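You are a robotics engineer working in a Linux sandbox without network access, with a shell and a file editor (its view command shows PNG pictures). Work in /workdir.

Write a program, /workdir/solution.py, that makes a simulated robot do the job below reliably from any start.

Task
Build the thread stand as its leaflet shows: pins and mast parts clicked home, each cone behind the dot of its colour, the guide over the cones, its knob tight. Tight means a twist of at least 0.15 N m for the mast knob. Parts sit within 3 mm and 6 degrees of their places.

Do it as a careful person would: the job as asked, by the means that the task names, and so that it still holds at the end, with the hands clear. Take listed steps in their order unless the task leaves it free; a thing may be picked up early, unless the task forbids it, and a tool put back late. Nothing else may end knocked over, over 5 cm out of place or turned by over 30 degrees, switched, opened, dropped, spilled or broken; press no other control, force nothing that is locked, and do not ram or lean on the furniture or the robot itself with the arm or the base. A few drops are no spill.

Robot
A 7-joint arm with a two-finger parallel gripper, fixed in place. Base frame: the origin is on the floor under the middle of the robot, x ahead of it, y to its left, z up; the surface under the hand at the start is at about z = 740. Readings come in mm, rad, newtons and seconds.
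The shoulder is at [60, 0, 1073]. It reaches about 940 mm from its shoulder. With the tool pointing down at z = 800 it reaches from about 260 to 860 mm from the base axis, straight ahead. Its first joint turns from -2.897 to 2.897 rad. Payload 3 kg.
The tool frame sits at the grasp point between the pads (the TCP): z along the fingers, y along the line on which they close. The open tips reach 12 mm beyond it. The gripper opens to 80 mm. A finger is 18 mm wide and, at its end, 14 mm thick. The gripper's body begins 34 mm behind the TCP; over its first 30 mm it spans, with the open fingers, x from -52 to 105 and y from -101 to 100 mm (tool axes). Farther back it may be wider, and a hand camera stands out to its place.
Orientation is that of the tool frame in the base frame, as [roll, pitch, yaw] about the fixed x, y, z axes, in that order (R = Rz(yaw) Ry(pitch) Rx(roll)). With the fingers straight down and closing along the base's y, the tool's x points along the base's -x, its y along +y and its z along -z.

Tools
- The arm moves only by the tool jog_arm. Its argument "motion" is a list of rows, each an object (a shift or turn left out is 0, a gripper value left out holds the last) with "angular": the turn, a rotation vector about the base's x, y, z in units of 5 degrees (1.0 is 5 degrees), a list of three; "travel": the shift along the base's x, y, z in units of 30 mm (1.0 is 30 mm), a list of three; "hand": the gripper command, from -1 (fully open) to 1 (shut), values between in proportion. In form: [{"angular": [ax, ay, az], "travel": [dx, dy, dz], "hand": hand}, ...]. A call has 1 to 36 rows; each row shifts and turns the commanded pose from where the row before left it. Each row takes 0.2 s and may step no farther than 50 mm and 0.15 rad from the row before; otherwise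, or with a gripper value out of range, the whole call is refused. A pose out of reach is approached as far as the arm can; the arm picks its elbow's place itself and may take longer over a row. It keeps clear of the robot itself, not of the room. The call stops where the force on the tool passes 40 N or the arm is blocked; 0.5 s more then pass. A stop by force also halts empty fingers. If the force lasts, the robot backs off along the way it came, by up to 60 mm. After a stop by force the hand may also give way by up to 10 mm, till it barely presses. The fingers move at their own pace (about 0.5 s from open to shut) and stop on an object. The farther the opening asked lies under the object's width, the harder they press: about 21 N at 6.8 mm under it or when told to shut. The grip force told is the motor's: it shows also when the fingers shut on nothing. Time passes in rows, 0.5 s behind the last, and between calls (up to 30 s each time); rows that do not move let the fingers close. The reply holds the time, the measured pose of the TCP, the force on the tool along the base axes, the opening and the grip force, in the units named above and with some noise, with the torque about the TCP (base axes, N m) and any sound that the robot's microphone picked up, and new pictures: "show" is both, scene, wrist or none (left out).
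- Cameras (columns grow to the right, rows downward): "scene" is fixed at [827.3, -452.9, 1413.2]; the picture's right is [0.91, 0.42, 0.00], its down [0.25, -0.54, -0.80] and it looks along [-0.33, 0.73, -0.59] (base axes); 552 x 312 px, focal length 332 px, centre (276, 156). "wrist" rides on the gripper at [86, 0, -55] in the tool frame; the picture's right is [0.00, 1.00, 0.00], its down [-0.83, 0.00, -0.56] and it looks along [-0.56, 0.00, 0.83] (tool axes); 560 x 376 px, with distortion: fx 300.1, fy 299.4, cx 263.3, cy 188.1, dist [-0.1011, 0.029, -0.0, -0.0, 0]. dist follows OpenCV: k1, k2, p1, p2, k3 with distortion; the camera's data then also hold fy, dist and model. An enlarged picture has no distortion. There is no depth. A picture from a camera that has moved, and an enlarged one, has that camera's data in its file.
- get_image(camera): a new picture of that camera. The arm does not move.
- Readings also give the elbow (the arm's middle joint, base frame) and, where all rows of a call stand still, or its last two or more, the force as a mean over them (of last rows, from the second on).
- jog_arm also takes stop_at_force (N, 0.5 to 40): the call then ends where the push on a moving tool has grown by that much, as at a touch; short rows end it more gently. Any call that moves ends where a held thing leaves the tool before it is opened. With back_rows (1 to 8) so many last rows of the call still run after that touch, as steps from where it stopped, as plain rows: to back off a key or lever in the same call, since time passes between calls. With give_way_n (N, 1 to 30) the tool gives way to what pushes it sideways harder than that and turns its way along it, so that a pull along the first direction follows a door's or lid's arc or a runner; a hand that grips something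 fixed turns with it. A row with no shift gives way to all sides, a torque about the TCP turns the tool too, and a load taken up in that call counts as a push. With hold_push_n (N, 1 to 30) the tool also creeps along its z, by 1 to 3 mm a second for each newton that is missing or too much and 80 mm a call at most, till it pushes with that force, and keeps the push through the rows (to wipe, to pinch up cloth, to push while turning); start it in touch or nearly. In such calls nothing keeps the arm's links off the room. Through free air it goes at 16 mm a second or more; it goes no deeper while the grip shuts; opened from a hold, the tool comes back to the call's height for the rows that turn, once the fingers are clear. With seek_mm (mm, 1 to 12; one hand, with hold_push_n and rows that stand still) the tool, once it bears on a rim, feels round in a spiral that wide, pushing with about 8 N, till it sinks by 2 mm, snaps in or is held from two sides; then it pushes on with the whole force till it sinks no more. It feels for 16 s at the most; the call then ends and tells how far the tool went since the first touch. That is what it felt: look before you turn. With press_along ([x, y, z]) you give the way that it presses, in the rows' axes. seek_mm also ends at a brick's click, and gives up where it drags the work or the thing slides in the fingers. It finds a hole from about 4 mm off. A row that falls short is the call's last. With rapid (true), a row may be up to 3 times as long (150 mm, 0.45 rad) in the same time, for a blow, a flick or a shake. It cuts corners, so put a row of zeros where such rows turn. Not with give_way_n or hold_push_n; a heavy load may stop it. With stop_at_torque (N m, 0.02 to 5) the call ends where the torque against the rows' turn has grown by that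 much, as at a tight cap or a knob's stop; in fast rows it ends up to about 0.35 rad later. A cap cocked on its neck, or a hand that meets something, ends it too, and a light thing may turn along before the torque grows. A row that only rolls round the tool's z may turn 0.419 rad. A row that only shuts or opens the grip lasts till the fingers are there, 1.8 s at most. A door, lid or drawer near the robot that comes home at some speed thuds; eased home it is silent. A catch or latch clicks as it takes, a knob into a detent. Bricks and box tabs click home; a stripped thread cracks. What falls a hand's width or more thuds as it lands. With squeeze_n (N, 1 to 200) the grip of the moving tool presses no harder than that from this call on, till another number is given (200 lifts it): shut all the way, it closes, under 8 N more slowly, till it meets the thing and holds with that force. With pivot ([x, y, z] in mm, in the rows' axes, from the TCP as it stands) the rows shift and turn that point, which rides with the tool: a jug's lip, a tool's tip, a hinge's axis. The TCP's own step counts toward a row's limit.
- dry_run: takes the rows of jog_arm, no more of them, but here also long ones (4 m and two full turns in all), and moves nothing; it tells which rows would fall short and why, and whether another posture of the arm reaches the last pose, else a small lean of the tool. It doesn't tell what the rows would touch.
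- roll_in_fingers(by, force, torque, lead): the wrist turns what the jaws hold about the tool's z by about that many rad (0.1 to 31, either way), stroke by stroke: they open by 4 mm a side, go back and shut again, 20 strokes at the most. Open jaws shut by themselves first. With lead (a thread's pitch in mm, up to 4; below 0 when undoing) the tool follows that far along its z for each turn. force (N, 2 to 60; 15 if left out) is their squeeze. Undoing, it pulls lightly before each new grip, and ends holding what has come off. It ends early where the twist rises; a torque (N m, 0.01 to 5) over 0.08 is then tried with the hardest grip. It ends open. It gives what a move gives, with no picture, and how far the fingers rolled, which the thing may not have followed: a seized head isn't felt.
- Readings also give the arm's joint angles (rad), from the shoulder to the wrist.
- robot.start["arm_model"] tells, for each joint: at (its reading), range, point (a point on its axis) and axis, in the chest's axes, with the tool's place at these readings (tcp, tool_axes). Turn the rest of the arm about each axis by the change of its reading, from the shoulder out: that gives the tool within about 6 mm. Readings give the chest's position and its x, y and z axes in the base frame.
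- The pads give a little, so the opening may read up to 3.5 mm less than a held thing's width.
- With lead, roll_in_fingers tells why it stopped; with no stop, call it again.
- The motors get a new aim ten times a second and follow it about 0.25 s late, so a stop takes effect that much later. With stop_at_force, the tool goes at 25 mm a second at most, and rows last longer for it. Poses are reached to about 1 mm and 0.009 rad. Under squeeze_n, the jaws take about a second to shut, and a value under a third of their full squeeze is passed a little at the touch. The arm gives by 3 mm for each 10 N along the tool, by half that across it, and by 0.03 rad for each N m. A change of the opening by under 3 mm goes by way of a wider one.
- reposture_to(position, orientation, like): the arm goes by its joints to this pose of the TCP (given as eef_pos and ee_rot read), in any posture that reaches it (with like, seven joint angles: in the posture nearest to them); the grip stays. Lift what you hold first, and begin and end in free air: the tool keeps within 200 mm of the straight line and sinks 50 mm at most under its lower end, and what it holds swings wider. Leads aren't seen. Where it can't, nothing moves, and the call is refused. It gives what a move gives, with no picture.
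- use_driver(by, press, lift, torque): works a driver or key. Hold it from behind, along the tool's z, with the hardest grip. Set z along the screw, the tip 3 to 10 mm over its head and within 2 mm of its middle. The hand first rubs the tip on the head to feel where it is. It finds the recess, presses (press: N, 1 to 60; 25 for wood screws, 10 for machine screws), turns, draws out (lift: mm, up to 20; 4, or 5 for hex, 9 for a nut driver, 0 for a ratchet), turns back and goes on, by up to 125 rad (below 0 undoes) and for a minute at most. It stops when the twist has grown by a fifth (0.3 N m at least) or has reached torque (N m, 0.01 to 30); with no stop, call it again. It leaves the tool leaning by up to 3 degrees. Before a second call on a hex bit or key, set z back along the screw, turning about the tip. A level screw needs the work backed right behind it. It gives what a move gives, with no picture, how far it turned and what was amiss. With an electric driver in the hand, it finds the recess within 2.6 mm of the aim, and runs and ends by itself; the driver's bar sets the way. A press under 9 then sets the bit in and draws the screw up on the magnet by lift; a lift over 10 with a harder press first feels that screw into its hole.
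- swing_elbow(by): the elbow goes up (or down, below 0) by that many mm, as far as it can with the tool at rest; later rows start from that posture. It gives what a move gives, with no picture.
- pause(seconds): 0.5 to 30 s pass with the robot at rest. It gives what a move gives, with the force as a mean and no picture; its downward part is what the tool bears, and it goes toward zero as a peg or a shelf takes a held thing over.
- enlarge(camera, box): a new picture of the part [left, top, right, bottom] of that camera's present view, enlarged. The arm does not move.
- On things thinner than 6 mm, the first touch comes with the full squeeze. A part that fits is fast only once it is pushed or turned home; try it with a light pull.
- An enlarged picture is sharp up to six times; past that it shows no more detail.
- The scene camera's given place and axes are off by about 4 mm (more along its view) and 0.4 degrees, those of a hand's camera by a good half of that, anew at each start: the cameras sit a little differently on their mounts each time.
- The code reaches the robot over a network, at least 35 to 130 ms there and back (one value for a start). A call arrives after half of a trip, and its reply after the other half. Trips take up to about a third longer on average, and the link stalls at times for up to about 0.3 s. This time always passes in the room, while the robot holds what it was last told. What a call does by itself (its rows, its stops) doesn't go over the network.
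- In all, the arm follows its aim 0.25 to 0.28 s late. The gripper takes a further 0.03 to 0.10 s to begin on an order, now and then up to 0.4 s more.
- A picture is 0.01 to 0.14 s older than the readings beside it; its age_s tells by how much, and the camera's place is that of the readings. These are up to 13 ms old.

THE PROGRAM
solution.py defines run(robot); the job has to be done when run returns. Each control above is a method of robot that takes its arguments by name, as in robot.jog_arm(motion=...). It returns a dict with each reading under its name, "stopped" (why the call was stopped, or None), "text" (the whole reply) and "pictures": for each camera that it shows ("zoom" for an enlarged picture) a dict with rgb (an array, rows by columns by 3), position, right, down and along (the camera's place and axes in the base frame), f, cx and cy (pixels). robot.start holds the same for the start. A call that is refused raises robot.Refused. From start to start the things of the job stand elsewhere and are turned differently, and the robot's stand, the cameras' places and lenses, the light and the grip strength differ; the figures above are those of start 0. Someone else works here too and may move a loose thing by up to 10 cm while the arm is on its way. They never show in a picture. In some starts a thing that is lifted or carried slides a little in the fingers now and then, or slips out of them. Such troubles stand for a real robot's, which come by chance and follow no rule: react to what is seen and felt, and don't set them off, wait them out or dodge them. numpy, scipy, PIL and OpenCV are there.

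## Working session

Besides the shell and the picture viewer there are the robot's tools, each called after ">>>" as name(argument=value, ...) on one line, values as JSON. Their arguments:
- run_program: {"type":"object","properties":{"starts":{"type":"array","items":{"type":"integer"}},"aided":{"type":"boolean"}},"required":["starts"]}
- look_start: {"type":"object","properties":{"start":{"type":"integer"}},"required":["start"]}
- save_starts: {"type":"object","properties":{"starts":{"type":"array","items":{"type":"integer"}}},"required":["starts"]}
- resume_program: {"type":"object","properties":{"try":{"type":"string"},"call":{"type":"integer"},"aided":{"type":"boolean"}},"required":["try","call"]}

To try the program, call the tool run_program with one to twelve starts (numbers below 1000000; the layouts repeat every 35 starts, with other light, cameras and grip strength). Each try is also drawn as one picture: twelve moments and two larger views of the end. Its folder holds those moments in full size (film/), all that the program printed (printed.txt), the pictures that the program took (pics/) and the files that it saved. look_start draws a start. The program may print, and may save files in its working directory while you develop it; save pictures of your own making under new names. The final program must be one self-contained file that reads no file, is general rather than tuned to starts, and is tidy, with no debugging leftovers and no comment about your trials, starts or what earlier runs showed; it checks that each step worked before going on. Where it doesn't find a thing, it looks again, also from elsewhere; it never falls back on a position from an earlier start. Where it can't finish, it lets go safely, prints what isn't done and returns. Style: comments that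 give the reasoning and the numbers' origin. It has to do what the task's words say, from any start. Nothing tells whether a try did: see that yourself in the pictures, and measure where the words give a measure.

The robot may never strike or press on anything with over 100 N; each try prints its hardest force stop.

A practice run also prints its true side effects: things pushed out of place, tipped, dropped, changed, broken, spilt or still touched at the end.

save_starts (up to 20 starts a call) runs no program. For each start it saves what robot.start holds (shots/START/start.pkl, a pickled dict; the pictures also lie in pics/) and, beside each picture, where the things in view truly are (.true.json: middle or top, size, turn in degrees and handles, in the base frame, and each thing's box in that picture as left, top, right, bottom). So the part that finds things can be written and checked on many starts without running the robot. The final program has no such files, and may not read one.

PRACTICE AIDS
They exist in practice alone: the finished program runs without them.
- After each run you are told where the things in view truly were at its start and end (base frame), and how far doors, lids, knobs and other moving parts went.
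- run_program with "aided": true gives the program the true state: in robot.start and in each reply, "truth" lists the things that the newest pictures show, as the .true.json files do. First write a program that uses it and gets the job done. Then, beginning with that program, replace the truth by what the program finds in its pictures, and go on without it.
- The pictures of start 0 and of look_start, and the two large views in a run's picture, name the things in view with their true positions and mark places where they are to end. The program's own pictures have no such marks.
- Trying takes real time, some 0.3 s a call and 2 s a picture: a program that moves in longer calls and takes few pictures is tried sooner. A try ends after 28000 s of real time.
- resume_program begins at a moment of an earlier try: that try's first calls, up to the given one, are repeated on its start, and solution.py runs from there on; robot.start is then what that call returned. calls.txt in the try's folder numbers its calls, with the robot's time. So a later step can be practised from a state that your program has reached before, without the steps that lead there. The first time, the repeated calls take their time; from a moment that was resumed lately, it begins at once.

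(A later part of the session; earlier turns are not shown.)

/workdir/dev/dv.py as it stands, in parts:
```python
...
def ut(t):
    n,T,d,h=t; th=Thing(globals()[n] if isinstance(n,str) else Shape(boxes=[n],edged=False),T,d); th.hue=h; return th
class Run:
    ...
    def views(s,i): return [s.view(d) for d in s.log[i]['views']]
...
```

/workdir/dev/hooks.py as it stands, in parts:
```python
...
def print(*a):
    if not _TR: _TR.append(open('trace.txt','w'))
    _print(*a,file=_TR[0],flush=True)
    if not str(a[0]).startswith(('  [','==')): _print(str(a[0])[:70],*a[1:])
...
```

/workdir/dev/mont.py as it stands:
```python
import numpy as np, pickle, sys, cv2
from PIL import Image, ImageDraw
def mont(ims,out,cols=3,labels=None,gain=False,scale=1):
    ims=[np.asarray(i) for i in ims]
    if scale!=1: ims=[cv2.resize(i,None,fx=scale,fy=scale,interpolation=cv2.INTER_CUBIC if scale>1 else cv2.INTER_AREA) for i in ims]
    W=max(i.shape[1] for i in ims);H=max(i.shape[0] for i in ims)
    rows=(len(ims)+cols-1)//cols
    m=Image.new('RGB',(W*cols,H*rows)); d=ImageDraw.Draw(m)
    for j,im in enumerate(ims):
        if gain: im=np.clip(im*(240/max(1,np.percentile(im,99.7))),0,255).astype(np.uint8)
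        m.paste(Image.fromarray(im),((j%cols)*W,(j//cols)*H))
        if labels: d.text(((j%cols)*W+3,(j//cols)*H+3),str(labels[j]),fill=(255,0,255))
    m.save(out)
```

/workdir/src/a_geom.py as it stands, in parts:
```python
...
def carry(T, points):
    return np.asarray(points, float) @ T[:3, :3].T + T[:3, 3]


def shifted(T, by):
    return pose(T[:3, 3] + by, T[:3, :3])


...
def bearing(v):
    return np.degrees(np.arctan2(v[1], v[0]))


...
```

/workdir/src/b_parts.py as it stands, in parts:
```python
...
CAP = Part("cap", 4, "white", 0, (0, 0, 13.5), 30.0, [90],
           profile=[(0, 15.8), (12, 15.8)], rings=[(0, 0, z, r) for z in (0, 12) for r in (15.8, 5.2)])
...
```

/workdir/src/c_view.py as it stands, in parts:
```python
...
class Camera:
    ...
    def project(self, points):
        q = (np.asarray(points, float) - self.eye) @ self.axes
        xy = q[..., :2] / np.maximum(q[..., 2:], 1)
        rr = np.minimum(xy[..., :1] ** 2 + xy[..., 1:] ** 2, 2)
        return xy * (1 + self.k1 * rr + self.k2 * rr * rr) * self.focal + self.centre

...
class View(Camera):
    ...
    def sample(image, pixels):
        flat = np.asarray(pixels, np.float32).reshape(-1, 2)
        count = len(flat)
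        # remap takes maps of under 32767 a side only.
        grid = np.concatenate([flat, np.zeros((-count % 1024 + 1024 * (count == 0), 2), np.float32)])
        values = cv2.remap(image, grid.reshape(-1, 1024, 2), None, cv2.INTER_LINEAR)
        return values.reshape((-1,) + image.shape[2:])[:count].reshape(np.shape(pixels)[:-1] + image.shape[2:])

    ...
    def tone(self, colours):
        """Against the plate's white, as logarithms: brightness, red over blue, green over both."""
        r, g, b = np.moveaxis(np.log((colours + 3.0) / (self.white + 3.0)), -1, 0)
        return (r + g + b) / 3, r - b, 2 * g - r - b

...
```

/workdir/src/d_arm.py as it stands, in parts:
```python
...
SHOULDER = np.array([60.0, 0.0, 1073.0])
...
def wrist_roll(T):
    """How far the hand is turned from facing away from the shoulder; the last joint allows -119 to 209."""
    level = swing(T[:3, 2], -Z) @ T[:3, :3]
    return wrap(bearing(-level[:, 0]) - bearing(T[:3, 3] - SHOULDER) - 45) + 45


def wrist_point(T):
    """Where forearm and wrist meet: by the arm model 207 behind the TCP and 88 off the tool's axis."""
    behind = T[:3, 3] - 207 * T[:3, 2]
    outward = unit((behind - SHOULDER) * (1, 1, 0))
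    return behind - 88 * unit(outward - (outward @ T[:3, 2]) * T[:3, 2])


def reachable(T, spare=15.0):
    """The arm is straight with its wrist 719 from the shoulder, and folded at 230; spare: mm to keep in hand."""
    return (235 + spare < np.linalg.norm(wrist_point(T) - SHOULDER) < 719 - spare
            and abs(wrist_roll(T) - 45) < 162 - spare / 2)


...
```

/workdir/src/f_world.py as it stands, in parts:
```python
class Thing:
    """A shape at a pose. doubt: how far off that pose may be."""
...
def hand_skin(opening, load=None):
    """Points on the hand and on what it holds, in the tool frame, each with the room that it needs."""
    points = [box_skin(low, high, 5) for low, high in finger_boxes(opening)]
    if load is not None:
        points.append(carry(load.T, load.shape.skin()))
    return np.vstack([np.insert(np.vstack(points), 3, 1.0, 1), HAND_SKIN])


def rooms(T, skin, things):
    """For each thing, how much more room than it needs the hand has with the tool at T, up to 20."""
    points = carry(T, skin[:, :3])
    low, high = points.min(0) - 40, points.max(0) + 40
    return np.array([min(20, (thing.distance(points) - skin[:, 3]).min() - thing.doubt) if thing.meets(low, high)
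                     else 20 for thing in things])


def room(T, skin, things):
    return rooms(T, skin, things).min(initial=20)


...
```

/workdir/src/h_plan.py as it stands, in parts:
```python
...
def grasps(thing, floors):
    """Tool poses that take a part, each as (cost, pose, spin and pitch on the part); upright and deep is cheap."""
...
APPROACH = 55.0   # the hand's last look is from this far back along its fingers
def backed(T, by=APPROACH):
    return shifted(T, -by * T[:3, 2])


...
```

View /workdir/runs/015_start4/film.png

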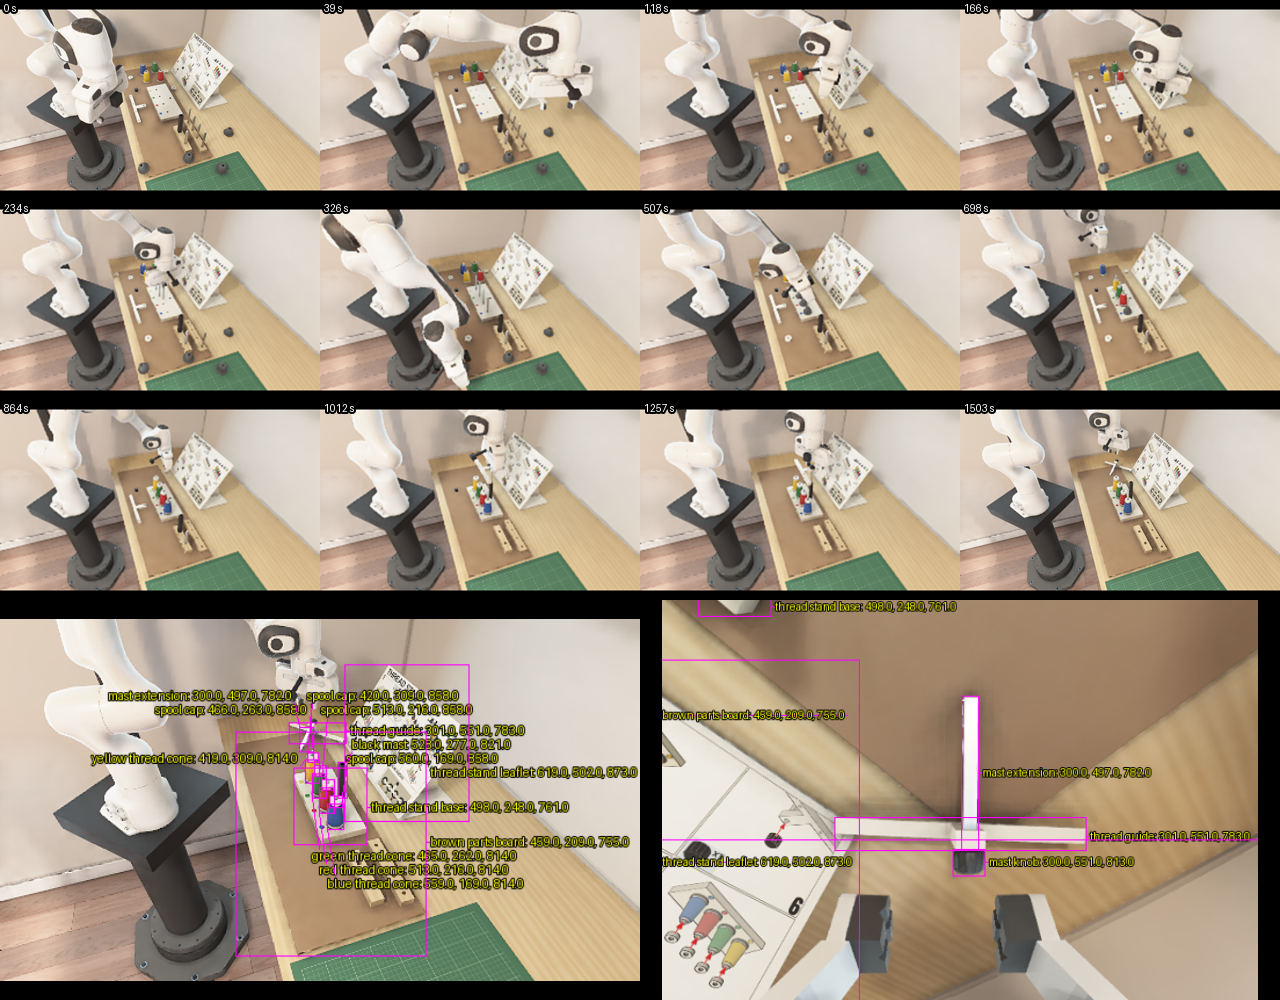

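```bash
cd /workdir; awk '/== 16/{p=1} p' runs/015_start4/trace.txt | cut -c1-210 | head -90
```

```text
== 16 black mast None cpu 186
  [630 892s] plan 197 black mast 0 PLATE roll -52 tilt 0 pitch 0 open 31 0.0s
  [633 896s] locate 198 MAST 1 q0.84 [239.1  10.1 -22.5] d [-0.7 -0.4 -0. ] tilt 0.0
  [633 896s] plan 199 black mast 0.0 PLATE roll 38 tilt 0 pitch 0 open 31 0.1s
  [636 898s] locate 200 MAST 1 q0.82 [238.7   9.6 -22.5] d [-0.6 -0.1 -0. ] tilt 0.0
  [636 898s] locate 201 MAST 2 q0.79 [238.9  10.9 -22.5] d [ 1.   0.8 -0. ] tilt 0.0
  [636 898s] plan 202 black mast 0.0 PLATE roll 38 tilt 0 pitch 0 open 31 0.0s
  [644 907s] held 203 q86/86 foot [ -0.2   0.2 108.2] d [ 0.2 -0.1 -0.2] turn 0.2 w16.6
  [650 914s] held 204 q90/91 foot [ -0.3  -0.1 107.9] d [-0.1 -0.3 -0.3] turn 0.2 w16.6
  [650 914s] target 205 PLATE [0.2 0.5 0. ] q0.67
  [654 917s] held 206 q87/87 foot [ -0.3  -0.1 107.8] d [ 0.1 -0.  -0. ] turn 0.1 w16.6
  [654 917s] target 207 PLATE [-0.3  0.1 -0. ] q0.67
  [661 926s] press 4 {}  foot [ -1.7  54.  -10.9] F [ 0.  -0.1 -0.5] 
  [662 926s] ! jog_arm None heard: snap at [527.2 276.9 862.8] F [-1.8 -0.6 15.9] w 16.6
  [662 929s] press 16 {} snap foot [ -1.2  54.6 -19.7] F [-1.8 -0.6 15.9] 
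== 17 mast extension None cpu 187
  [664 932s] plan 208 mast extension 0 MAST roll 43 tilt 0 pitch 0 open 23 0.1s
  [667 937s] locate 209 EXTENSION 1 q0.74 [308.7  10.5 -25.5] d [-0.8  0.1 -0. ] tilt 0.0
  [667 937s] plan 210 mast extension 0.0 MAST roll -48 tilt 0 pitch 0 open 23 0.1s
  [670 939s] locate 211 EXTENSION 1 q0.75 [309.   10.9 -25.5] d [ 0.5 -0.  -0. ] tilt 0.0
  [670 939s] locate 212 EXTENSION 2 q0.72 [309.   10.6 -25.5] d [-0.2 -0.1  0. ] tilt 0.0
  [670 939s] plan 213 mast extension 0.0 MAST roll -48 tilt 0 pitch 0 open 23 0.1s
  [680 950s] held 214 q73/76 foot [ 0.9 -0.3 86.2] d [ 0.6 -0.4 -0.2] turn 0.4 w9.6
  [684 955s] held 215 q77/78 foot [ 0.3  0.3 86.3] d [-0.6  0.6  0.2] turn 0.4 w9.6
  [684 955s] target 216 MAST [ 0.2 -0.4 -0. ] q0.80
  [690 960s] held 217 q82/82 foot [ 0.8 -0.  86.4] d [ 0.5 -0.3  0.1] turn 0.4 w9.6
  [690 960s] target 218 MAST [-0.2 -0.4 -0. ] q0.83
  [697 970s] press 4 {}  foot [ -1.5  54.  104.3] F [ 0.5  0.6 -0.5] 
  [698 970s] ! jog_arm None heard: snap at [528.1 277.6 954.9] F [-2.4 -0.3 15.5] w 9.6
  [698 972s] press 16 {} snap foot [-1.1 55.4 93.8] F [-2.4 -0.3 15.5] 
== 18 guide None cpu 189
  [700 976s] plan 219 guide 0 EXTENSION roll 21 tilt 0 pitch 0 open 35 0.1s
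  [703 980s] locate 220 GUIDE 1 q0.79 [  -0.8 -104.8  -25.9] d [-0.2  0.3  0. ] tilt 0.0 TRUE [0.2 0.8 0.2] 0
  [703 980s] plan 221 guide 0.0 EXTENSION roll 21 tilt 0 pitch 0 open 35 0.1s
  [706 985s] locate 222 GUIDE 1 q0.80 [  -1.  -104.6  -25.9] d [ 0.   0.3 -0. ] tilt 0.0 TRUE [0.1 0.6 0.2] 0
  [706 985s] locate 223 GUIDE 2 q0.76 [  -0.9 -104.7  -25.9] d [-0.  -0.1  0. ] tilt 0.0 TRUE [0.1 0.7 0.2] 0
  [706 985s] plan 224 guide 0.0 EXTENSION roll 21 tilt 0 pitch 0 open 35 0.1s
  [716 996s] held 225 q73/74 foot [-8.6  0.1 13.9] d [ 0.  -0.   0.2] turn 0.1 w21.9 TRUE [-0.9  0.  -0.7] 0
  [720 1002s] held 226 q18/42 foot [-8.6  0.2 16.6] d [-0.   0.1  2.6] turn 0.2 w21.9 TRUE [-0.9 -0.2 -1.7] 4
  [720 1002s] target 227 EXTENSION [0. 0. 0.] q0.00
  [726 1007s] held 228 q53/66 foot [-9.5 -0.1 13.9] d [-0.9 -0.3 -2.7] turn 3.8 w21.9 TRUE [-0.5 -0.5 -0.8] 4
  [726 1007s] target 229 EXTENSION [0. 0. 0.] q0.00
  [729 1012s] press 4 {}  foot [ -0.9  54.  197.5] F [ 0.1  0.1 -1.4] 
  [730 1014s] press 6 {}  foot [ -0.9  54.4 187.9] F [0.2 0.5 5.2] 
  [734 1018s] locate 230 GUIDE 1 q0.29 [ -1.1  52.6 188. ] d [-0.5 -0.6 -0. ] tilt 0.0 TRUE [ 0.9  1.5 -0.7] 4
  [737 1023s] locate 231 GUIDE 1 q0.32 [ -1.8  52.7 188. ] d [-0.8 -0.  -0. ] tilt 0.0 TRUE [ 1.1  1.  -0.7] 4
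  [740 1029s] locate 232 GUIDE 1 q0.33 [  0.   52.6 188. ] d [ 0.3 -1.4 -0. ] tilt 0.0 TRUE [-0.1  2.4 -0.7] 4
  [749 1043s] discover 233 guide False 0/1 [] [7, 0, 0, 0] 15s
  [749 1043s] discover 234 guide True 0/1 [] [] 0s
  [773 1074s] discover 235 guide False 0/1 [] [0, 0, 0, 0] 37s
  [773 1074s] discover 236 guide True 0/1 [] [] 0s
guide: it is neither seen in its place nor anywhere else
== 19 knob None cpu 213
  [773 1074s] plan 237 knob 0 EXTENSION roll -56 tilt 0 pitch 0 open 37 0.9s
  [776 1095s] locate 238 KNOB 1 q0.71 [-156.4 -112.7  -26.2] d [-0.2  1.1 -0.4] tilt 2.9
  [776 1095s] plan 239 knob 0.0 EXTENSION roll 19 tilt 3 pitch 0 open 37 0.7s
  [779 1098s] locate 240 KNOB 1 q0.64 [-155.7 -112.8  -25.8] d [ 0.4 -0.6  0.4] tilt 0.0
  [779 1098s] locate 241 KNOB 2 q0.60 [-155.9 -113.   -25.8] d [-0.3 -0.   0. ] tilt 0.0
  [779 1098s] plan 242 knob 0.0 EXTENSION roll 26 tilt 0 pitch 0 open 37 0.7s
  [789 1109s] held 243 q17/63 foot [ 0.1  0.1 12.5] d [-0.   0.  -1.5] turn 0.1 w23.2
  [795 1116s] held 244 q43/61 foot [ 0. -0. 13.] d [-0.  -0.1  0.5] turn 0.0 w23.2
  [795 1116s] target 245 EXTENSION [0.9 0.3 0. ] q0.43
  [799 1119s] held 246 q59/68 foot [-0.  -0.2 12.9] d [-0.1 -0.2 -0.1] turn 0.2 w22.9
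  [799 1119s] target 247 EXTENSION [ 0.3 -0.1  0. ] q0.16
  [809 1131s] press 4 {}  foot [ -0.6  53.1 208. ] F [0.4 0.1 3.6] 
  [810 1131s] ! roll_in_fingers None  at [526.7 277.7 994.4] F [ 0.6  0.1 -0.6] w 36.2
  [811 1190s] ! roll_in_fingers None  at [527.6 277.7 993.2] F [0.5 0.1 0.3] w 36.8
  [812 1257s] ! roll_in_fingers the twist at the wrist rose to the torque asked for  at [527.6 276.7 993.2] F [ 0.   0.7 -0.2] w 36.5
  [813 1281s] ! roll_in_fingers None  at [527.7 277.4 995.3] F [0.5 0.7 0.5] w 37.1
knob: it doesn't run down and get tight
  [816 1354s] ! jog_arm None heard: pop, pop at [ 528.1  277.6 1030.9] F [ 0.   0.3 -0.6] w 22.9
  [822 1364s] held 248 q20/66 foot [-0.  -0.2 15.9] d [-0. -0.  3.] turn 0.1 w22.9
  [822 1364s] target 249 EXTENSION [0.1 0.6 0. ] q0.13
  [823 1364s] ! jog_arm stopped in row 3: the force on the tool changed by as much as was asked; the commanded pose now lies on the row's line, as far along as the tool got heard: snap at [ 526.7  275.7 1015.3]
knob: it met its seat too early
  [834 1377s] held 250 q19/63 foot [ 0.   0.2 16.2] d [  0.1   0.4 -16.6] turn 0.2 w22.9
  [834 1377s] target 251 EXTENSION [-0.1  0.1  0. ] q0.01
  [835 1377s] ! jog_arm stopped in row 5: the force on the tool changed by as much as was asked; the commanded pose now lies on the row's line, as far along as the tool got  at [ 528.6  275.6 1015. ] F [-0.5 -0
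knob: it met its seat too early
  [837 1382s] plan 252 knob 0.0 EXTENSION roll 29 tilt 0 pitch 0 open 37 0.6s
  [838 1382s] ! jog_arm stopped in row 18: the force on the tool passed its limit at 40 N (the readings are from after the stop); the commanded pose is now the measured one  at [318.6 461.7 870.9] F [ 0.3 -1.  
knob: stopped in row 18: the force on the tool passed its limit at 40 N (the readings are from after the stop); the commanded pose is now the measured one
  [844 1394s] held 253 q14/61 foot [ 0.1  0.3 10.8] d [  0.2   0.1 -21.8] turn 0.1 w23.0
  [844 1394s] target 254 EXTENSION [ 0.1 -0.   0. ] q0.01
  [845 1394s] ! jog_arm stopped in row 6: the force on the tool changed by as much as was asked; the commanded pose now lies on the row's line, as far along as the tool got  at [ 527.1  274.7 1009.9] F [-0.7  0
knob: it met its seat too early
  [851 1402s] held 255 q16/67 foot [ 0.1  0.3 10.6] d [  0.2  -0.1 -16.8] turn 0.1 w23.0
  [851 1402s] target 256 EXTENSION [ 0.1 -0.   0. ] q0.01
  [852 1402s] ! jog_arm stopped in row 6: the force on the tool changed by as much as was asked; the commanded pose now lies on the row's line, as far along as the tool got  at [ 526.4  276.  1010. ] F [0.4 0.3
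knob: it met its seat too early
```

```bash
cd /workdir; grep -n "roll_in" runs/015_start{4,9,2}/trace.txt runs/014_start*/trace.txt | cut -c1-170; grep -B1 -A1 roll_in runs/015_start9/calls.txt | cut -c1-400; grep -rn "rolled" runs/*/printed.txt | head -5 | cut -c1-600
```

```text
runs/015_start4/trace.txt:294:  [810 1131s] ! roll_in_fingers None  at [526.7 277.7 994.4] F [ 0.6  0.1 -0.6] w 36.2
runs/015_start4/trace.txt:295:  [811 1190s] ! roll_in_fingers None  at [527.6 277.7 993.2] F [0.5 0.1 0.3] w 36.8
runs/015_start4/trace.txt:296:  [812 1257s] ! roll_in_fingers the twist at the wrist rose to the torque asked for  at [527.6 276.7 993.2] F [ 0.   0.7 -0.2] w 36.5
runs/015_start4/trace.txt:297:  [813 1281s] ! roll_in_fingers None  at [527.7 277.4 995.3] F [0.5 0.7 0.5] w 37.1
runs/015_start9/trace.txt:291:  [786 1073s] ! roll_in_fingers None  at [492.4 312.8 992.9] F [-0.6  0.  -0.6] w 37.4
runs/015_start9/trace.txt:292:  [787 1132s] ! roll_in_fingers None  at [491.9 312.5 989.6] F [-0.7 -0.8  0.5] w 37.4
runs/015_start9/trace.txt:293:  [788 1200s] ! roll_in_fingers the twist at the wrist rose to the torque asked for  at [491.4 312.4 989.6] F [-0.7  0.  -0.5] w 36.9
runs/015_start2/trace.txt:298:  [896 1318s] ! roll_in_fingers None  at [526.9 489.5 992.3] F [-0.5  0.1  0.3] w 37.0
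runs/015_start2/trace.txt:299:  [897 1388s] ! roll_in_fingers the twist at the wrist rose to the torque asked for  at [527.4 490.1 990.8] F [-0.4  0.6 -0.6] w 36.4
runs/014_start1/trace.txt:263:  [777 1244s] ! roll_in_fingers the twist at the wrist rose to the torque asked for  at [562.7 312.2 991.9] F [-0.1  0.6  0.2] w 37.3
runs/014_start3/trace.txt:291:  [791 1315s] ! roll_in_fingers the twist at the wrist rose to the torque asked for  at [527.4 418.8 991.6] F [ 0.8 -0.6 -0.4] w 36.1
runs/014_start5/trace.txt:284:  [723 1180s] ! roll_in_fingers the twist at the wrist rose to the torque asked for  at [528.6 277.9 990.7] F [-0.6 -0.1  1. ] w 37.0
runs/014_start6/trace.txt:263:  [677 1170s] ! roll_in_fingers the twist at the wrist rose to the torque asked for  at [492.2 383.8 991.1] F [-0.6 -0.5 -0.2] w 35.9
runs/014_start7/trace.txt:263:  [793 1253s] ! roll_in_fingers the twist at the wrist rose to the torque asked for  at [527.1 418.6 991.2] F [-0.2  0.3  0.3] w 36.1
785 1073.3 s jog_arm
786 1132.0 s roll_in_fingers
787 1200.3 s roll_in_fingers
788 1223.1 s roll_in_fingers
789 1223.9 s jog_arm
runs/009_start1/printed.txt:10:ingers rolled: 17.628
runs/009_start1/printed.txt:12:roll [177.48 618.58 994.8 ]  F [1.0, 0.3, -1.3] [-0.03, 0.03, -0.01] w 36.9 0.0 ['mean force: [-0.13, -0.02, -0.45]', 'fingers rolled: 17.628', 'strokes: 7']
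runs/009_start1/printed.txt:13:ingers rolled: 18.85
runs/009_start1/printed.txt:15:roll [176.21 619.71 993.5 ]  F [1.0, -0.3, 0.5] [0.01, 0.01, -0.01] w 37.0 0.1 ['mean force: [0.04, -0.04, 0.18]', 'fingers rolled: 18.85', 'strokes: 7']
runs/009_start1/printed.txt:16:ingers rolled: 1.518
```

```bash
cd /workdir; for s in 11 0 8; do echo "#### $s"; awk '/== 7/{p=1} p' runs/015_start$s/trace.txt | cut -c1-170 | head -24; grep -m3 "discover.*holder" runs/015_start$s/trace.txt | cut -c1-200; grep " 4 " runs/015_start$s/trace.txt | grep plan | head -5; done
```

```text
#### 11
== 7 cone holder None cpu 148
  [264 382s] plan 120 cone holder 0 PIN NONE 1.3s
  [264 382s] plan 121 cone holder 0.0 PIN roll 18 tilt 0 pitch 0 open 44 12.6s
  [264 382s] plan 122 cone holder 0 BOARD NONE 1.4s
  [264 382s] plan 123 cone holder 0.0 PIN roll 9 tilt 0 pitch 0 open 44 11.0s
  [264 382s] plan 124 cone holder 0 BOARD NONE 1.3s
  [264 382s] plan 125 cone holder 0.0 PIN roll 11 tilt 0 pitch 0 open 44 10.3s
  [264 382s] plan 126 cone holder 0 BOARD NONE 1.2s
  [264 382s] plan 127 cone holder 0.0 PIN NONE 0.2s
  [264 382s] plan 128 cone holder 0.0 PIN NONE 0.2s
  [264 382s] plan 129 cone holder 0.0 PIN roll 158 tilt 42 pitch 70 open 44 3.7s
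  [264 382s] plan 130 cone holder 0 BOARD NONE 1.5s
  [264 382s] plan 131 cone holder 0.0 PIN roll -102 tilt 52 pitch 60 open 44 3.0s
  [264 382s] plan 132 cone holder 0 BOARD NONE 0.4s
  [264 382s] plan 133 cone holder 0.0 PIN roll -95 tilt 52 pitch 60 open 44 2.2s
  [264 382s] plan 134 cone holder 0 BOARD NONE 0.6s
  [264 382s] plan 135 cone holder 0.0 PIN roll -93 tilt 49 pitch 65 open 44 2.3s
  [264 382s] plan 136 cone holder 0 BOARD NONE 1.0s
  [264 382s] plan 137 cone holder 0.0 PIN roll -57 tilt 52 pitch 60 open 44 3.5s
  [264 382s] plan 138 cone holder 0 BOARD NONE 0.7s
  [264 382s] plan 139 cone holder 0.0 PIN roll -50 tilt 42 pitch 70 open 44 0.8s
  [264 382s] plan 140 cone holder 0 BOARD NONE 0.8s
  [264 382s] plan 141 cone holder 0.0 PIN roll -109 tilt 44 pitch 70 open 44 2.0s
  [264 382s] plan 142 cone holder 0 BOARD NONE 0.8s
  [40 44s] discover 3 cone holder False 4/4 [(460, 0, -18, 0), (269, 148, -18, 0), (166, -144, -9, 0), (415, -110, -12, 13)] [57, 56, 55, 54, 53, 42, 18] 16s
  [40 44s] plan 6 cone holder 4 PIN roll 28 tilt 10 pitch 10 open 44 13.6s
  [40 44s] plan 7 cone holder 4 PIN NONE 1.2s
  [40 44s] plan 8 cone holder 4 PIN roll 38 tilt 0 pitch 0 open 44 11.5s
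  [40 44s] plan 10 cone holder 4 PIN roll 24 tilt 0 pitch 0 open 44 12.4s
  [40 44s] plan 12 cone holder 4 PIN NONE 0.2s
#### 0
== 7 cone holder None cpu 171
  [286 430s] plan 124 cone holder 0 PIN NONE 0.2s
  [286 430s] plan 125 cone holder 0.0 PIN roll 1 tilt 0 pitch 0 open 44 7.4s
  [286 430s] plan 126 cone holder 0 BOARD NONE 0.4s
  [286 430s] plan 127 cone holder 0.0 PIN roll 8 tilt 0 pitch 0 open 44 11.0s
  [286 430s] plan 128 cone holder 0 BOARD NONE 0.5s
  [286 430s] plan 129 cone holder 0.0 PIN roll 10 tilt 0 pitch 0 open 44 8.6s
  [286 430s] plan 130 cone holder 0 BOARD NONE 0.5s
  [286 430s] plan 131 cone holder 0.0 PIN NONE 0.1s
  [286 430s] plan 132 cone holder 0.0 PIN NONE 0.1s
  [286 430s] plan 133 cone holder 0.0 PIN NONE 0.1s
  [286 430s] plan 134 cone holder 0.0 PIN roll -104 tilt 52 pitch 60 open 44 6.5s
  [286 430s] plan 135 cone holder 0 BOARD NONE 0.5s
  [286 430s] plan 136 cone holder 0.0 PIN roll -97 tilt 47 pitch 65 open 44 6.4s
  [286 430s] plan 137 cone holder 0 BOARD NONE 0.5s
  [286 430s] plan 138 cone holder 0.0 PIN roll -95 tilt 44 pitch 70 open 44 4.2s
  [286 430s] plan 139 cone holder 0 BOARD NONE 0.8s
  [286 430s] plan 140 cone holder 0.0 PIN roll -59 tilt 52 pitch 60 open 44 7.3s
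  [286 430s] plan 141 cone holder 0 BOARD NONE 0.6s
  [286 430s] plan 142 cone holder 0.0 PIN NONE 0.4s
  [286 430s] plan 143 cone holder 0.0 PIN NONE 0.2s
  [286 430s] plan 144 cone holder 0.0 PIN NONE 0.4s
  [286 430s] plan 145 cone holder 0.0 PIN roll -5 tilt 42 pitch 70 open 44 2.4s
  [286 430s] plan 146 cone holder 0 BOARD NONE 0.7s
  [40 43s] discover 3 cone holder False 4/4 [(449, -73, -13, 0), (305, 237, -13, 0), (420, 18, -8, 12), (418, 100, -8, 13)] [63, 63, 63, 58, 58, 58, 58] 21s
  [40 43s] plan 6 cone holder 4 PIN roll -46 tilt 0 pitch 0 open 44 14.5s
  [40 43s] plan 7 cone holder 4 PIN NONE 0.9s
  [40 43s] plan 8 cone holder 4 PIN roll -44 tilt 0 pitch 0 open 44 17.4s
  [40 43s] plan 10 cone holder 4 PIN roll -37 tilt 0 pitch 0 open 44 18.1s
  [40 43s] plan 12 cone holder 4 PIN roll -35 tilt 0 pitch 0 open 44 15.2s
#### 8
== 7 cone holder None cpu 169
  [327 459s] plan 128 cone holder 0 PIN NONE 0.3s
  [327 459s] plan 129 cone holder 0.0 PIN roll 23 tilt 0 pitch 0 open 44 8.3s
  [327 459s] plan 130 cone holder 0 BOARD NONE 0.5s
  [327 459s] plan 131 cone holder 0.0 PIN roll 14 tilt 0 pitch 0 open 44 13.0s
  [327 459s] plan 132 cone holder 0 BOARD NONE 0.9s
  [327 459s] plan 133 cone holder 0.0 PIN roll 19 tilt 0 pitch 0 open 44 10.2s
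  [327 459s] plan 134 cone holder 0 BOARD NONE 0.8s
  [327 459s] plan 135 cone holder 0.0 PIN NONE 0.1s
  [327 459s] plan 136 cone holder 0.0 PIN NONE 0.1s
  [327 459s] plan 137 cone holder 0.0 PIN roll 161 tilt 57 pitch 55 open 44 8.1s
  [327 459s] plan 138 cone holder 0 BOARD NONE 0.8s
  [327 459s] plan 139 cone holder 0.0 PIN roll -97 tilt 52 pitch 60 open 44 5.0s
  [327 459s] plan 140 cone holder 0 BOARD NONE 0.5s
  [327 459s] plan 141 cone holder 0.0 PIN roll -91 tilt 52 pitch 60 open 44 2.6s
  [327 459s] plan 142 cone holder 0 BOARD NONE 0.3s
  [327 459s] plan 143 cone holder 0.0 PIN roll -86 tilt 44 pitch 70 open 44 0.7s
  [327 459s] plan 144 cone holder 0 BOARD NONE 0.3s
  [327 459s] plan 145 cone holder 0.0 PIN roll -50 tilt 52 pitch 60 open 44 2.9s
  [327 459s] plan 146 cone holder 0 BOARD NONE 0.5s
  [327 459s] plan 147 cone holder 0.0 PIN NONE 0.1s
  [327 459s] plan 148 cone holder 0.0 PIN roll -106 tilt 44 pitch 70 open 44 2.4s
  [327 459s] plan 149 cone holder 0 BOARD NONE 0.6s
  [327 459s] plan 150 cone holder 0.0 PIN NONE 0.1s
  [40 42s] discover 3 cone holder False 4/4 [(316, -171, -8, 0), (409, -132, -9, 21), (409, 24, -9, 19), (310, 159, -17, 0)] [60, 59, 59, 57, 56, 56, 23] 23s
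  [40 42s] plan 6 cone holder 4 PIN roll -88 tilt 0 pitch 0 open 44 17.8s
  [40 42s] plan 7 cone holder 4 PIN roll -38 tilt 11 pitch 10 open 44 28.7s
  [40 42s] plan 8 cone holder 4 PIN roll -1 tilt 16 pitch 20 open 44 13.3s
  [40 42s] plan 9 cone holder 4 PIN NONE 1.1s
  [40 42s] plan 10 cone holder 4 PIN roll -97 tilt 0 pitch 0 open 44 13.8s
```

```bash
cd /workdir; cat > /tmp/p1.py <<'EOF'
exec(open('/workdir/dev/dv.py').read())
import collections
def why(name,i):
    R=Run(name); e=R.log[i]; th=ut(e['thing']); floors=[ut(t) for t in e['floors']]; others=[ut(t) for t in e['others']]
    rel=lambda p:carry(np.linalg.inv(R.frame),p).round()
    print(name,i,th.shape.name,rel(th.T[:3,3]),th.T[:3,3].round(),'leaflet',[(rel(t.T[:3,3]),round(bearing(R.frame[:3,:3].T@t.T[:3,0]))) for t in others if abs(t.shape.low[0]+212)<1])
    part=th.shape; c=collections.Counter(); best=[]
    for cost,T,spin,pitch in grasps(th,floors):
        c['grasps']+=1
        if not reachable(backed(T)) or not reachable(shifted(T,40*Z)): c['reach']+=1; continue
        skin=hand_skin(part.width+8)
        way=[backed(T,by) for by in (0,15,35,APPROACH)]+[shifted(T,Z*up) for up in (20,40)]
        r0=room(T,skin,[Thing(part,th.T)]+floors); rs=np.min([rooms(U,skin,others) for U in way],0); k=rs.argmin()
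        best.append((min(r0,rs.min()),r0,rs.min(),getattr(others[k].shape,'name',None) or others[k].shape.high,spin,pitch,round(wrist_roll(T)),round(np.linalg.norm(wrist_point(T)-SHOULDER))))
    print(c)
    for b in sorted(best,key=lambda b:-b[0])[:4]: print('  ',b)
if __name__=='__main__':
    for a in sys.argv[1:]:
        n,i=a.split(':'); why(n,int(i))
EOF
export OMP_NUM_THREADS=1; python3 /tmp/p1.py 015_start11:120 015_start0:124 015_start8:128
```

```text
015_start11 120 cone holder [269. 148. -35.] [ 816. -344.  740.] leaflet [(array([-49., 174., -32.]), -10)]
Counter({'grasps': 118, 'reach': 9})
   (np.float64(-9.996964463407949), np.float64(2.249444035146716), np.float64(-9.996964463407949), array([212.,  93., 299.]), 240, -20, 184, 691)
   (np.float64(-10.489458598643095), np.float64(-3.3301769484324097), np.float64(-10.489458598643095), 'mast extension', 90, 20, 34, 701)
   (np.float64(-10.835274098070013), np.float64(2.3564106096118476), np.float64(-10.835274098070013), array([212.,  93., 299.]), 240, -15, 184, 704)
   (np.float64(-12.927561541692548), np.float64(2.1675547486335454), np.float64(-12.927561541692548), 'black mast', 240, -25, 184, 681)
015_start0 124 cone holder [305. 237. -30.] [869. 333. 740.] leaflet [(array([ 37., 170., -27.]), 9)]
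Counter({'grasps': 22})
   (np.float64(-22.26244557172673), np.float64(-7.9063397876485855), np.float64(-22.26244557172673), 'black mast', 255, -55, 192, 702)
   (np.float64(-22.984975903221525), np.float64(1.7253292982610091), np.float64(-22.984975903221525), 'black mast', 255, -50, 192, 701)
   (np.float64(-25.34343495672688), np.float64(1.82430638445269), np.float64(-25.34343495672688), array([212.,  93., 299.]), 255, -45, 192, 702)
   (np.float64(-30.305292304914133), np.float64(-30.305292304914133), np.float64(-25.34343495672688), array([212.,  93., 299.]), 75, 45, 12, 702)
015_start8 128 cone holder [310. 159. -34.] [890. 204. 740.] leaflet [(array([  1., 204., -31.]), -14)]
Counter({'grasps': 67})
   (np.float64(-15.075884117079312), np.float64(2.1675547486335525), np.float64(-15.075884117079312), array([212.,  93., 299.]), 195, -25, 185, 704)
   (np.float64(-15.094285752126003), np.float64(-15.094285752126003), np.float64(-15.094285752126003), array([95. , 16. , 20.5]), 30, 30, 20, 699)
   (np.float64(-15.765473266547957), np.float64(-2.0989137077534963), np.float64(-15.765473266547957), array([212.,  93., 299.]), 195, -30, 185, 695)
   (np.float64(-16.069474690498893), np.float64(-16.069474690498893), np.float64(-16.069474690498893), array([95. , 16. , 20.5]), 15, 30, 5, 695)
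```

```bash
cd /workdir; awk '/== 14/{p=1} p' runs/015_start10/trace.txt | grep -v "plan.*BOARD NONE" | cut -c1-190 | head -40; echo; awk '/== 14/{p=1} p' runs/015_start12/trace.txt | cut -c1-190 | head -24; grep "discover.* cap" runs/015_start12/trace.txt | head -2
```

```text
== 14 cap None cpu 245
  [655 926s] plan 234 cap 0 PIN NONE 2.3s
  [655 926s] plan 235 cap 0 PIN NONE 2.3s
  [655 926s] plan 236 cap 0.0 PIN roll 60 tilt 0 pitch 0 open 44 0.5s
  [655 926s] plan 238 cap 0.0 PIN roll 55 tilt 0 pitch 0 open 44 0.6s
  [655 926s] plan 240 cap 0.0 PIN roll 62 tilt 0 pitch 0 open 44 0.8s
  [655 926s] plan 242 cap 0.0 PIN roll 150 tilt 60 pitch 30 open 44 0.3s
  [655 926s] plan 244 cap 0.0 PIN roll 26 tilt 30 pitch 60 open 44 0.4s
  [655 926s] plan 246 cap 0.0 PIN roll 33 tilt 30 pitch 60 open 44 0.5s
  [655 926s] plan 248 cap 0.0 PIN roll 195 tilt 35 pitch 55 open 44 0.9s
  [655 926s] plan 250 cap 0.0 PIN roll -109 tilt 50 pitch 40 open 44 0.7s
  [655 926s] plan 252 cap 0.0 PIN roll 33 tilt 20 pitch 70 open 44 0.3s
  [655 926s] plan 254 cap 0.0 PIN roll 61 tilt 20 pitch 70 open 44 0.4s
  [655 926s] plan 256 cap 0.0 PIN roll -64 tilt 45 pitch 45 open 44 0.7s
  [655 926s] plan 258 cap 0.0 PIN roll -58 tilt 25 pitch 65 open 44 0.6s
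  [655 926s] plan 260 cap 0.0 PIN roll -20 tilt 20 pitch 70 open 44 0.6s
  [655 926s] plan 262 cap 0.0 PIN roll -75 tilt 45 pitch 45 open 44 0.6s
  [655 926s] plan 264 cap 0.0 PIN roll -13 tilt 25 pitch 65 open 44 0.4s
  [655 926s] plan 266 cap 0.0 PIN roll -29 tilt 35 pitch 55 open 44 0.5s
  [655 926s] plan 268 cap 0.0 PIN roll 26 tilt 25 pitch 65 open 44 0.6s
  [655 926s] plan 270 cap 0.0 PIN roll 33 tilt 30 pitch 60 open 44 0.4s
  [655 926s] plan 272 cap 0.0 PIN roll 14 tilt 35 pitch 55 open 44 0.2s
  [655 926s] plan 274 cap 0.0 PIN roll 70 tilt 20 pitch 70 open 44 0.7s
  [655 926s] plan 276 cap 0.0 PIN roll 33 tilt 20 pitch 70 open 44 0.3s
  [655 926s] plan 278 cap 0.0 PIN roll 61 tilt 35 pitch 55 open 44 0.3s
  [655 926s] plan 280 cap 0.0 PIN roll 115 tilt 40 pitch 50 open 44 0.5s
  [655 926s] plan 282 cap 0.0 PIN roll 121 tilt 50 pitch 40 open 44 0.3s
  [655 926s] plan 284 cap 0.0 PIN roll 104 tilt 35 pitch 55 open 44 0.4s
  [655 926s] plan 286 cap 0.0 PIN roll 160 tilt 35 pitch 55 open 44 0.8s
  [655 926s] plan 288 cap 0.0 PIN roll 167 tilt 50 pitch 40 open 44 0.5s
  [655 926s] plan 290 cap 0.0 PIN roll 55 tilt 0 pitch 0 open 44 0.4s
  [655 926s] plan 292 cap 0.0 PIN roll 62 tilt 0 pitch 0 open 44 0.4s
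  [655 926s] plan 294 cap 0.0 PIN roll 52 tilt 0 pitch 0 open 44 0.3s
  [655 926s] plan 296 cap 0.0 PIN roll 26 tilt 30 pitch 60 open 44 0.2s
  [655 926s] plan 298 cap 0.0 PIN roll 33 tilt 30 pitch 60 open 44 0.3s
  [655 926s] plan 300 cap 0.0 PIN roll 165 tilt 40 pitch 50 open 44 0.4s
  [655 926s] plan 302 cap 0.0 PIN roll -109 tilt 50 pitch 40 open 44 0.3s
  [655 926s] plan 304 cap 0.0 PIN roll 33 tilt 20 pitch 70 open 44 0.1s
  [655 926s] plan 306 cap 0.0 PIN roll -103 tilt 25 pitch 65 open 44 0.3s
  [655 926s] plan 308 cap 0.0 PIN roll -64 tilt 45 pitch 45 open 44 0.2s

== 14 cap None cpu 235
  [673 988s] plan 171 cap 0 PIN roll 54 tilt 0 pitch 0 open 44 0.5s
  [676 994s] locate 172 CAP 1 q0.00 [-397.9 -101.7  -19.5] d [-0.4 -0.2 -0. ] tilt 0.0 TRUE [-1.3 -0.2  0.1] 0
cap: it is not where it was
  [688 1009s] discover 173 cap False 1/2 [(-398, -101, -13, 0)] [73] 1s
  [688 1009s] discover 174 cap True 0/1 [] [] 1s
  [712 1036s] discover 175 cap False 0/1 [] [24, 24, 20, 18] 13s
  [712 1036s] discover 176 cap True 1/1 [(-121, -24, 19, 96)] [44, 29, 29, 29] 58s
  [712 1036s] plan 177 cap 0 PIN NONE 0.4s
  [712 1036s] plan 178 cap 0 BOARD NONE 0.4s
  [712 1036s] plan 179 cap 0 BOARD NONE 0.4s
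  [712 1036s] plan 180 cap 0 BOARD NONE 0.4s
  [712 1036s] plan 181 cap 0.0 PIN roll 162 tilt 35 pitch 55 open 44 0.7s
  [712 1036s] plan 182 cap 0 BOARD NONE 0.4s
  [712 1036s] plan 183 cap 0.0 PIN roll 40 tilt 30 pitch 60 open 44 0.4s
  [712 1036s] plan 184 cap 0 BOARD NONE 0.4s
  [712 1036s] plan 185 cap 0.0 PIN roll 168 tilt 45 pitch 45 open 44 0.7s
  [712 1036s] plan 186 cap 0 BOARD NONE 0.4s
  [712 1036s] plan 187 cap 0.0 PIN roll 29 tilt 20 pitch 70 open 44 0.2s
  [712 1036s] plan 188 cap 0 BOARD NONE 0.4s
  [712 1036s] plan 189 cap 0.0 PIN roll 24 tilt 30 pitch 60 open 44 0.4s
  [712 1036s] plan 190 cap 0 BOARD NONE 0.4s
  [712 1036s] plan 191 cap 0.0 PIN roll -96 tilt 50 pitch 40 open 44 1.0s
  [712 1036s] plan 192 cap 0 BOARD NONE 0.7s
  [40 46s] discover 4 cap False 3/4 [(-398, -101, -13, 0), (-215, -179, -13, 0), (-158, -182, -13, 0)] [73, 70, 69, 26, 21, 15, 13] 33s
  [64 103s] discover 7 cap False 0/1 [] [19, 18, 16, 14] 45s
```

```bash
cd /workdir; export OMP_NUM_THREADS=1; python3 /tmp/p1.py 015_start10:234 015_start10:235; awk '/== 12/{p=1} p' runs/015_start10/trace.txt | grep -v "plan.*BOARD NONE" | grep -v "cap 0.0 PIN roll" | cut -c1-190 | head -50; python3 - <<'EOF'
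exec(open('/workdir/dev/dv.py').read())
R=Run('015_start12')
ims=R.ims(172)+R.ims(4)
print(carry(np.linalg.inv(R.frame),[331,656,752]))
v=R.views(172)[0]; e=R.log[172]; px=v.project(carry(e['T'],CAP.core)); c=v.sample(v.rgb,px); print(np.median(c,0),v.white,[np.percentile(x,[10,50,90]) for x in v.tone(c.astype(float))])
mont(ims,'/workdir/pics/a.png',3,[str(i) for i in range(len(ims))])
EOF
```

```text
015_start10 234 cap [-309. -121.  -25.] [219. 620. 749.] leaflet [(array([ 81., 134., -31.]), -2)]
Counter({'grasps': 475, 'reach': 31})
   (np.float64(-0.18649517511721414), np.float64(-0.18649517511721414), np.int64(20), array([140.,  74.,   0.]), 30, -5, -94, 561)
   (np.float64(-0.18649517511721414), np.float64(-0.18649517511721414), np.int64(20), array([140.,  74.,   0.]), 210, 5, 86, 561)
   (np.float64(-0.18891254537836155), np.float64(-0.18891254537836155), np.int64(20), array([140.,  74.,   0.]), 30, -10, -94, 560)
   (np.float64(-0.18891254537836155), np.float64(-0.18891254537836155), np.float64(19.54079773237965), 'knob', 210, 10, 86, 560)
015_start10 235 cap [-398. -153.  -25.] [134. 660. 749.] leaflet [(array([ 81., 134., -31.]), -2)]
Counter({'grasps': 455, 'reach': 21})
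   (np.float64(-0.49450904100814075), np.float64(-0.49450904100814075), np.int64(20), array([140.,  74.,   0.]), 90, 5, 14, 570)
   (np.float64(-0.49450904100814075), np.float64(-0.49450904100814075), np.int64(20), array([140.,  74.,   0.]), 270, -5, 194, 570)
   (np.float64(-0.4945837539625465), np.float64(-0.4945837539625465), np.int64(20), array([140.,  74.,   0.]), 45, -5, -31, 600)
   (np.float64(-0.4945837539625465), np.float64(-0.4945837539625465), np.int64(20), array([140.,  74.,   0.]), 225, 5, 149, 600)
== 12 cap None cpu 234
  [551 793s] plan 202 cap 0 PIN roll 162 tilt 16 pitch 0 open 44 0.6s
  [554 797s] locate 203 CAP 1 q0.81 [-105.6 -206.4  -28.3] d [ 0.8 -1.2  0.9] tilt 18.5 TRUE [-0.1  0.5 -1.5] 18
  [557 801s] locate 205 CAP 1 q0.68 [-105.7 -205.4  -30. ] d [ 0.6  0.9 -1.7] tilt 17.4 TRUE [-0.9 -0.3  0.1] 18
  [557 801s] locate 206 CAP 2 q0.74 [-105.9 -206.2  -29.5] d [-0.7 -0.5  0.5] tilt 17.4 TRUE [-0.1  0.1 -0.4] 18
  [571 818s] held 208 q21/58 foot [-0.9 -0.4 12.5] d [-0.  -0.5 -1. ] turn 0.2 w30.0 TRUE [-0.8  0.8  0.7] 18
  [577 823s] held 209 q47/54 foot [-0.8 -0.1 12.1] d [ 0.1  0.4 -0.4] turn 0.1 w30.0 TRUE [-1.2 -0.3  0.5] 1
  [577 823s] target 210 PIN [-0.2  0.8  0. ] q0.38
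  [586 834s] locate 211 CAP 1 q0.66 [-97.1   1.8  78. ] d [ 1.6  1.4 -0. ] tilt 0.0 TRUE [ 0.5  0.7 -0.1] 0
== 13 cap None cpu 236
  [586 834s] plan 212 cap 0 PIN NONE 1.8s
  [586 834s] plan 213 cap 0 PIN NONE 1.5s
  [586 834s] plan 214 cap 0 PIN roll 52 tilt 5 pitch 15 open 44 0.3s
  [589 840s] locate 215 CAP 1 q0.77 [-408.3  -48.1  -28.6] d [-0.2 -0.5 -0.3] tilt 20.9 TRUE [ 0.9  1.  -0.4] 20
  [592 845s] locate 217 CAP 1 q0.70 [-409.   -47.   -29.5] d [ 0.3  1.3 -0.8] tilt 20.6 TRUE [ 0.6 -0.2  0.5] 20
  [592 845s] locate 218 CAP 2 q0.60 [-408.6  -47.1  -29.1] d [ 0.2 -0.5  0.3] tilt 20.7 TRUE [0.5 0.3 0.1] 20
  [606 861s] held 220 q16/20 NONE w0.0
cap: it has left the fingers
  [618 879s] discover 221 cap False 1/1 [(-416, -49, -28, 0)] [76, 38, 0, 0] 3s
  [618 879s] plan 222 cap 0 PIN NONE 3.0s
  [618 879s] plan 223 cap 0 PIN NONE 3.0s
  [618 879s] plan 224 cap 0 PIN roll 50 tilt 0 pitch 0 open 44 0.6s
  [621 885s] locate 225 CAP 1 q0.72 [-415.4  -48.5  -34.4] d [ 0.2 -0.   0. ] tilt 0.0 TRUE [-0.2  0.9  0. ] 0
  [624 889s] locate 227 CAP 1 q0.69 [-415.2  -48.4  -34.4] d [ 0.3 -0.1  0. ] tilt 0.0 TRUE [-0.5  0.9  0. ] 0
  [624 889s] locate 228 CAP 2 q0.71 [-415.4  -48.5  -34.4] d [-0.1  0.1 -0. ] tilt 0.0 TRUE [-0.3  0.9  0. ] 0
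  [636 904s] held 230 q35/63 foot [-0.1  0.2 13.4] d [-0.1  0.1 -0.8] turn 0.4 w29.9 TRUE [ 0.1 -0.2  0.3] 0
  [640 910s] held 231 q45/70 foot [ 0.2  0.2 14. ] d [0.3 0.1 0.6] turn 1.2 w29.9 TRUE [-0.2 -0.1  0. ] 1
  [640 910s] target 232 PIN [-0.7  0.5  0. ] q0.69
  [655 926s] locate 233 CAP 1 q0.64 [-32.9  -0.5  77.8] d [-0.3  0.1 -0. ] tilt 0.0 TRUE [-0.4 -0.4  0.1] 0
== 14 cap None cpu 245
  [655 926s] plan 234 cap 0 PIN NONE 2.3s
  [655 926s] plan 235 cap 0 PIN NONE 2.3s
  [655 926s] plan 344 cap -3 PIN NONE 1.5s
  [655 926s] plan 345 cap -3 PIN NONE 1.7s
  [658 960s] locate 454 CAP 1 q0.77 [-308.9 -120.5  -25.2] d [ 0.5  0.1 -0. ] tilt 0.0 TRUE [ 0.1  0.  -0.1] 0
  [661 963s] locate 455 CAP 1 q0.76 [-398.  -152.3  -25.3] d [ 0.6  0.  -0. ] tilt 0.0 TRUE [-0.4 -0.3 -0.1] 0
  [670 978s] plan 456 cap 0 PIN NONE 1.2s
  [670 978s] plan 457 cap 0 PIN NONE 1.5s
  [670 978s] plan 566 cap -3 PIN NONE 2.2s
  [670 978s] plan 567 cap -3 PIN roll 39 tilt 10 pitch 10 open 44 1.4s
  [673 1011s] locate 568 CAP 1 q0.74 [-398.  -152.7  -25.3] d [-0.3 -0.3 -0. ] tilt 0.0 TRUE [-0.1  0.  -0.1] 0
  [673 1011s] plan 569 cap 0.0 PIN NONE 1.1s
  [673 1011s] plan 570 cap -3 PIN NONE 1.1s
cap: it can't be taken where it is
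  [676 1016s] plan 571 cap 0 PIN NONE 1.0s
  [676 1016s] plan 572 cap 0 PIN NONE 1.1s
  [676 1016s] plan 681 cap -3 PIN NONE 2.3s
  [676 1016s] plan 682 cap -3 PIN NONE 2.1s
  [679 1049s] locate 791 CAP 1 q0.74 [-309.  -121.2  -25.2] d [-0.5 -0.4 -0. ] tilt 0.0 TRUE [ 0.5  0.5 -0.1] 0
  [682 1052s] locate 792 CAP 1 q0.76 [-398.1 -152.6  -25.3] d [0.  0.2 0. ] tilt 0.0 TRUE [-0.1 -0.1 -0.1] 0
[-410.14   77.59  -16.35]
[210.5 197.5 186. ] [255.  255.  252.5] [array([-0.94, -0.25, -0.2 ]), array([0.09, 0.11, 0.21]), array([-0.01, -0.  ,  0.  ])]
```

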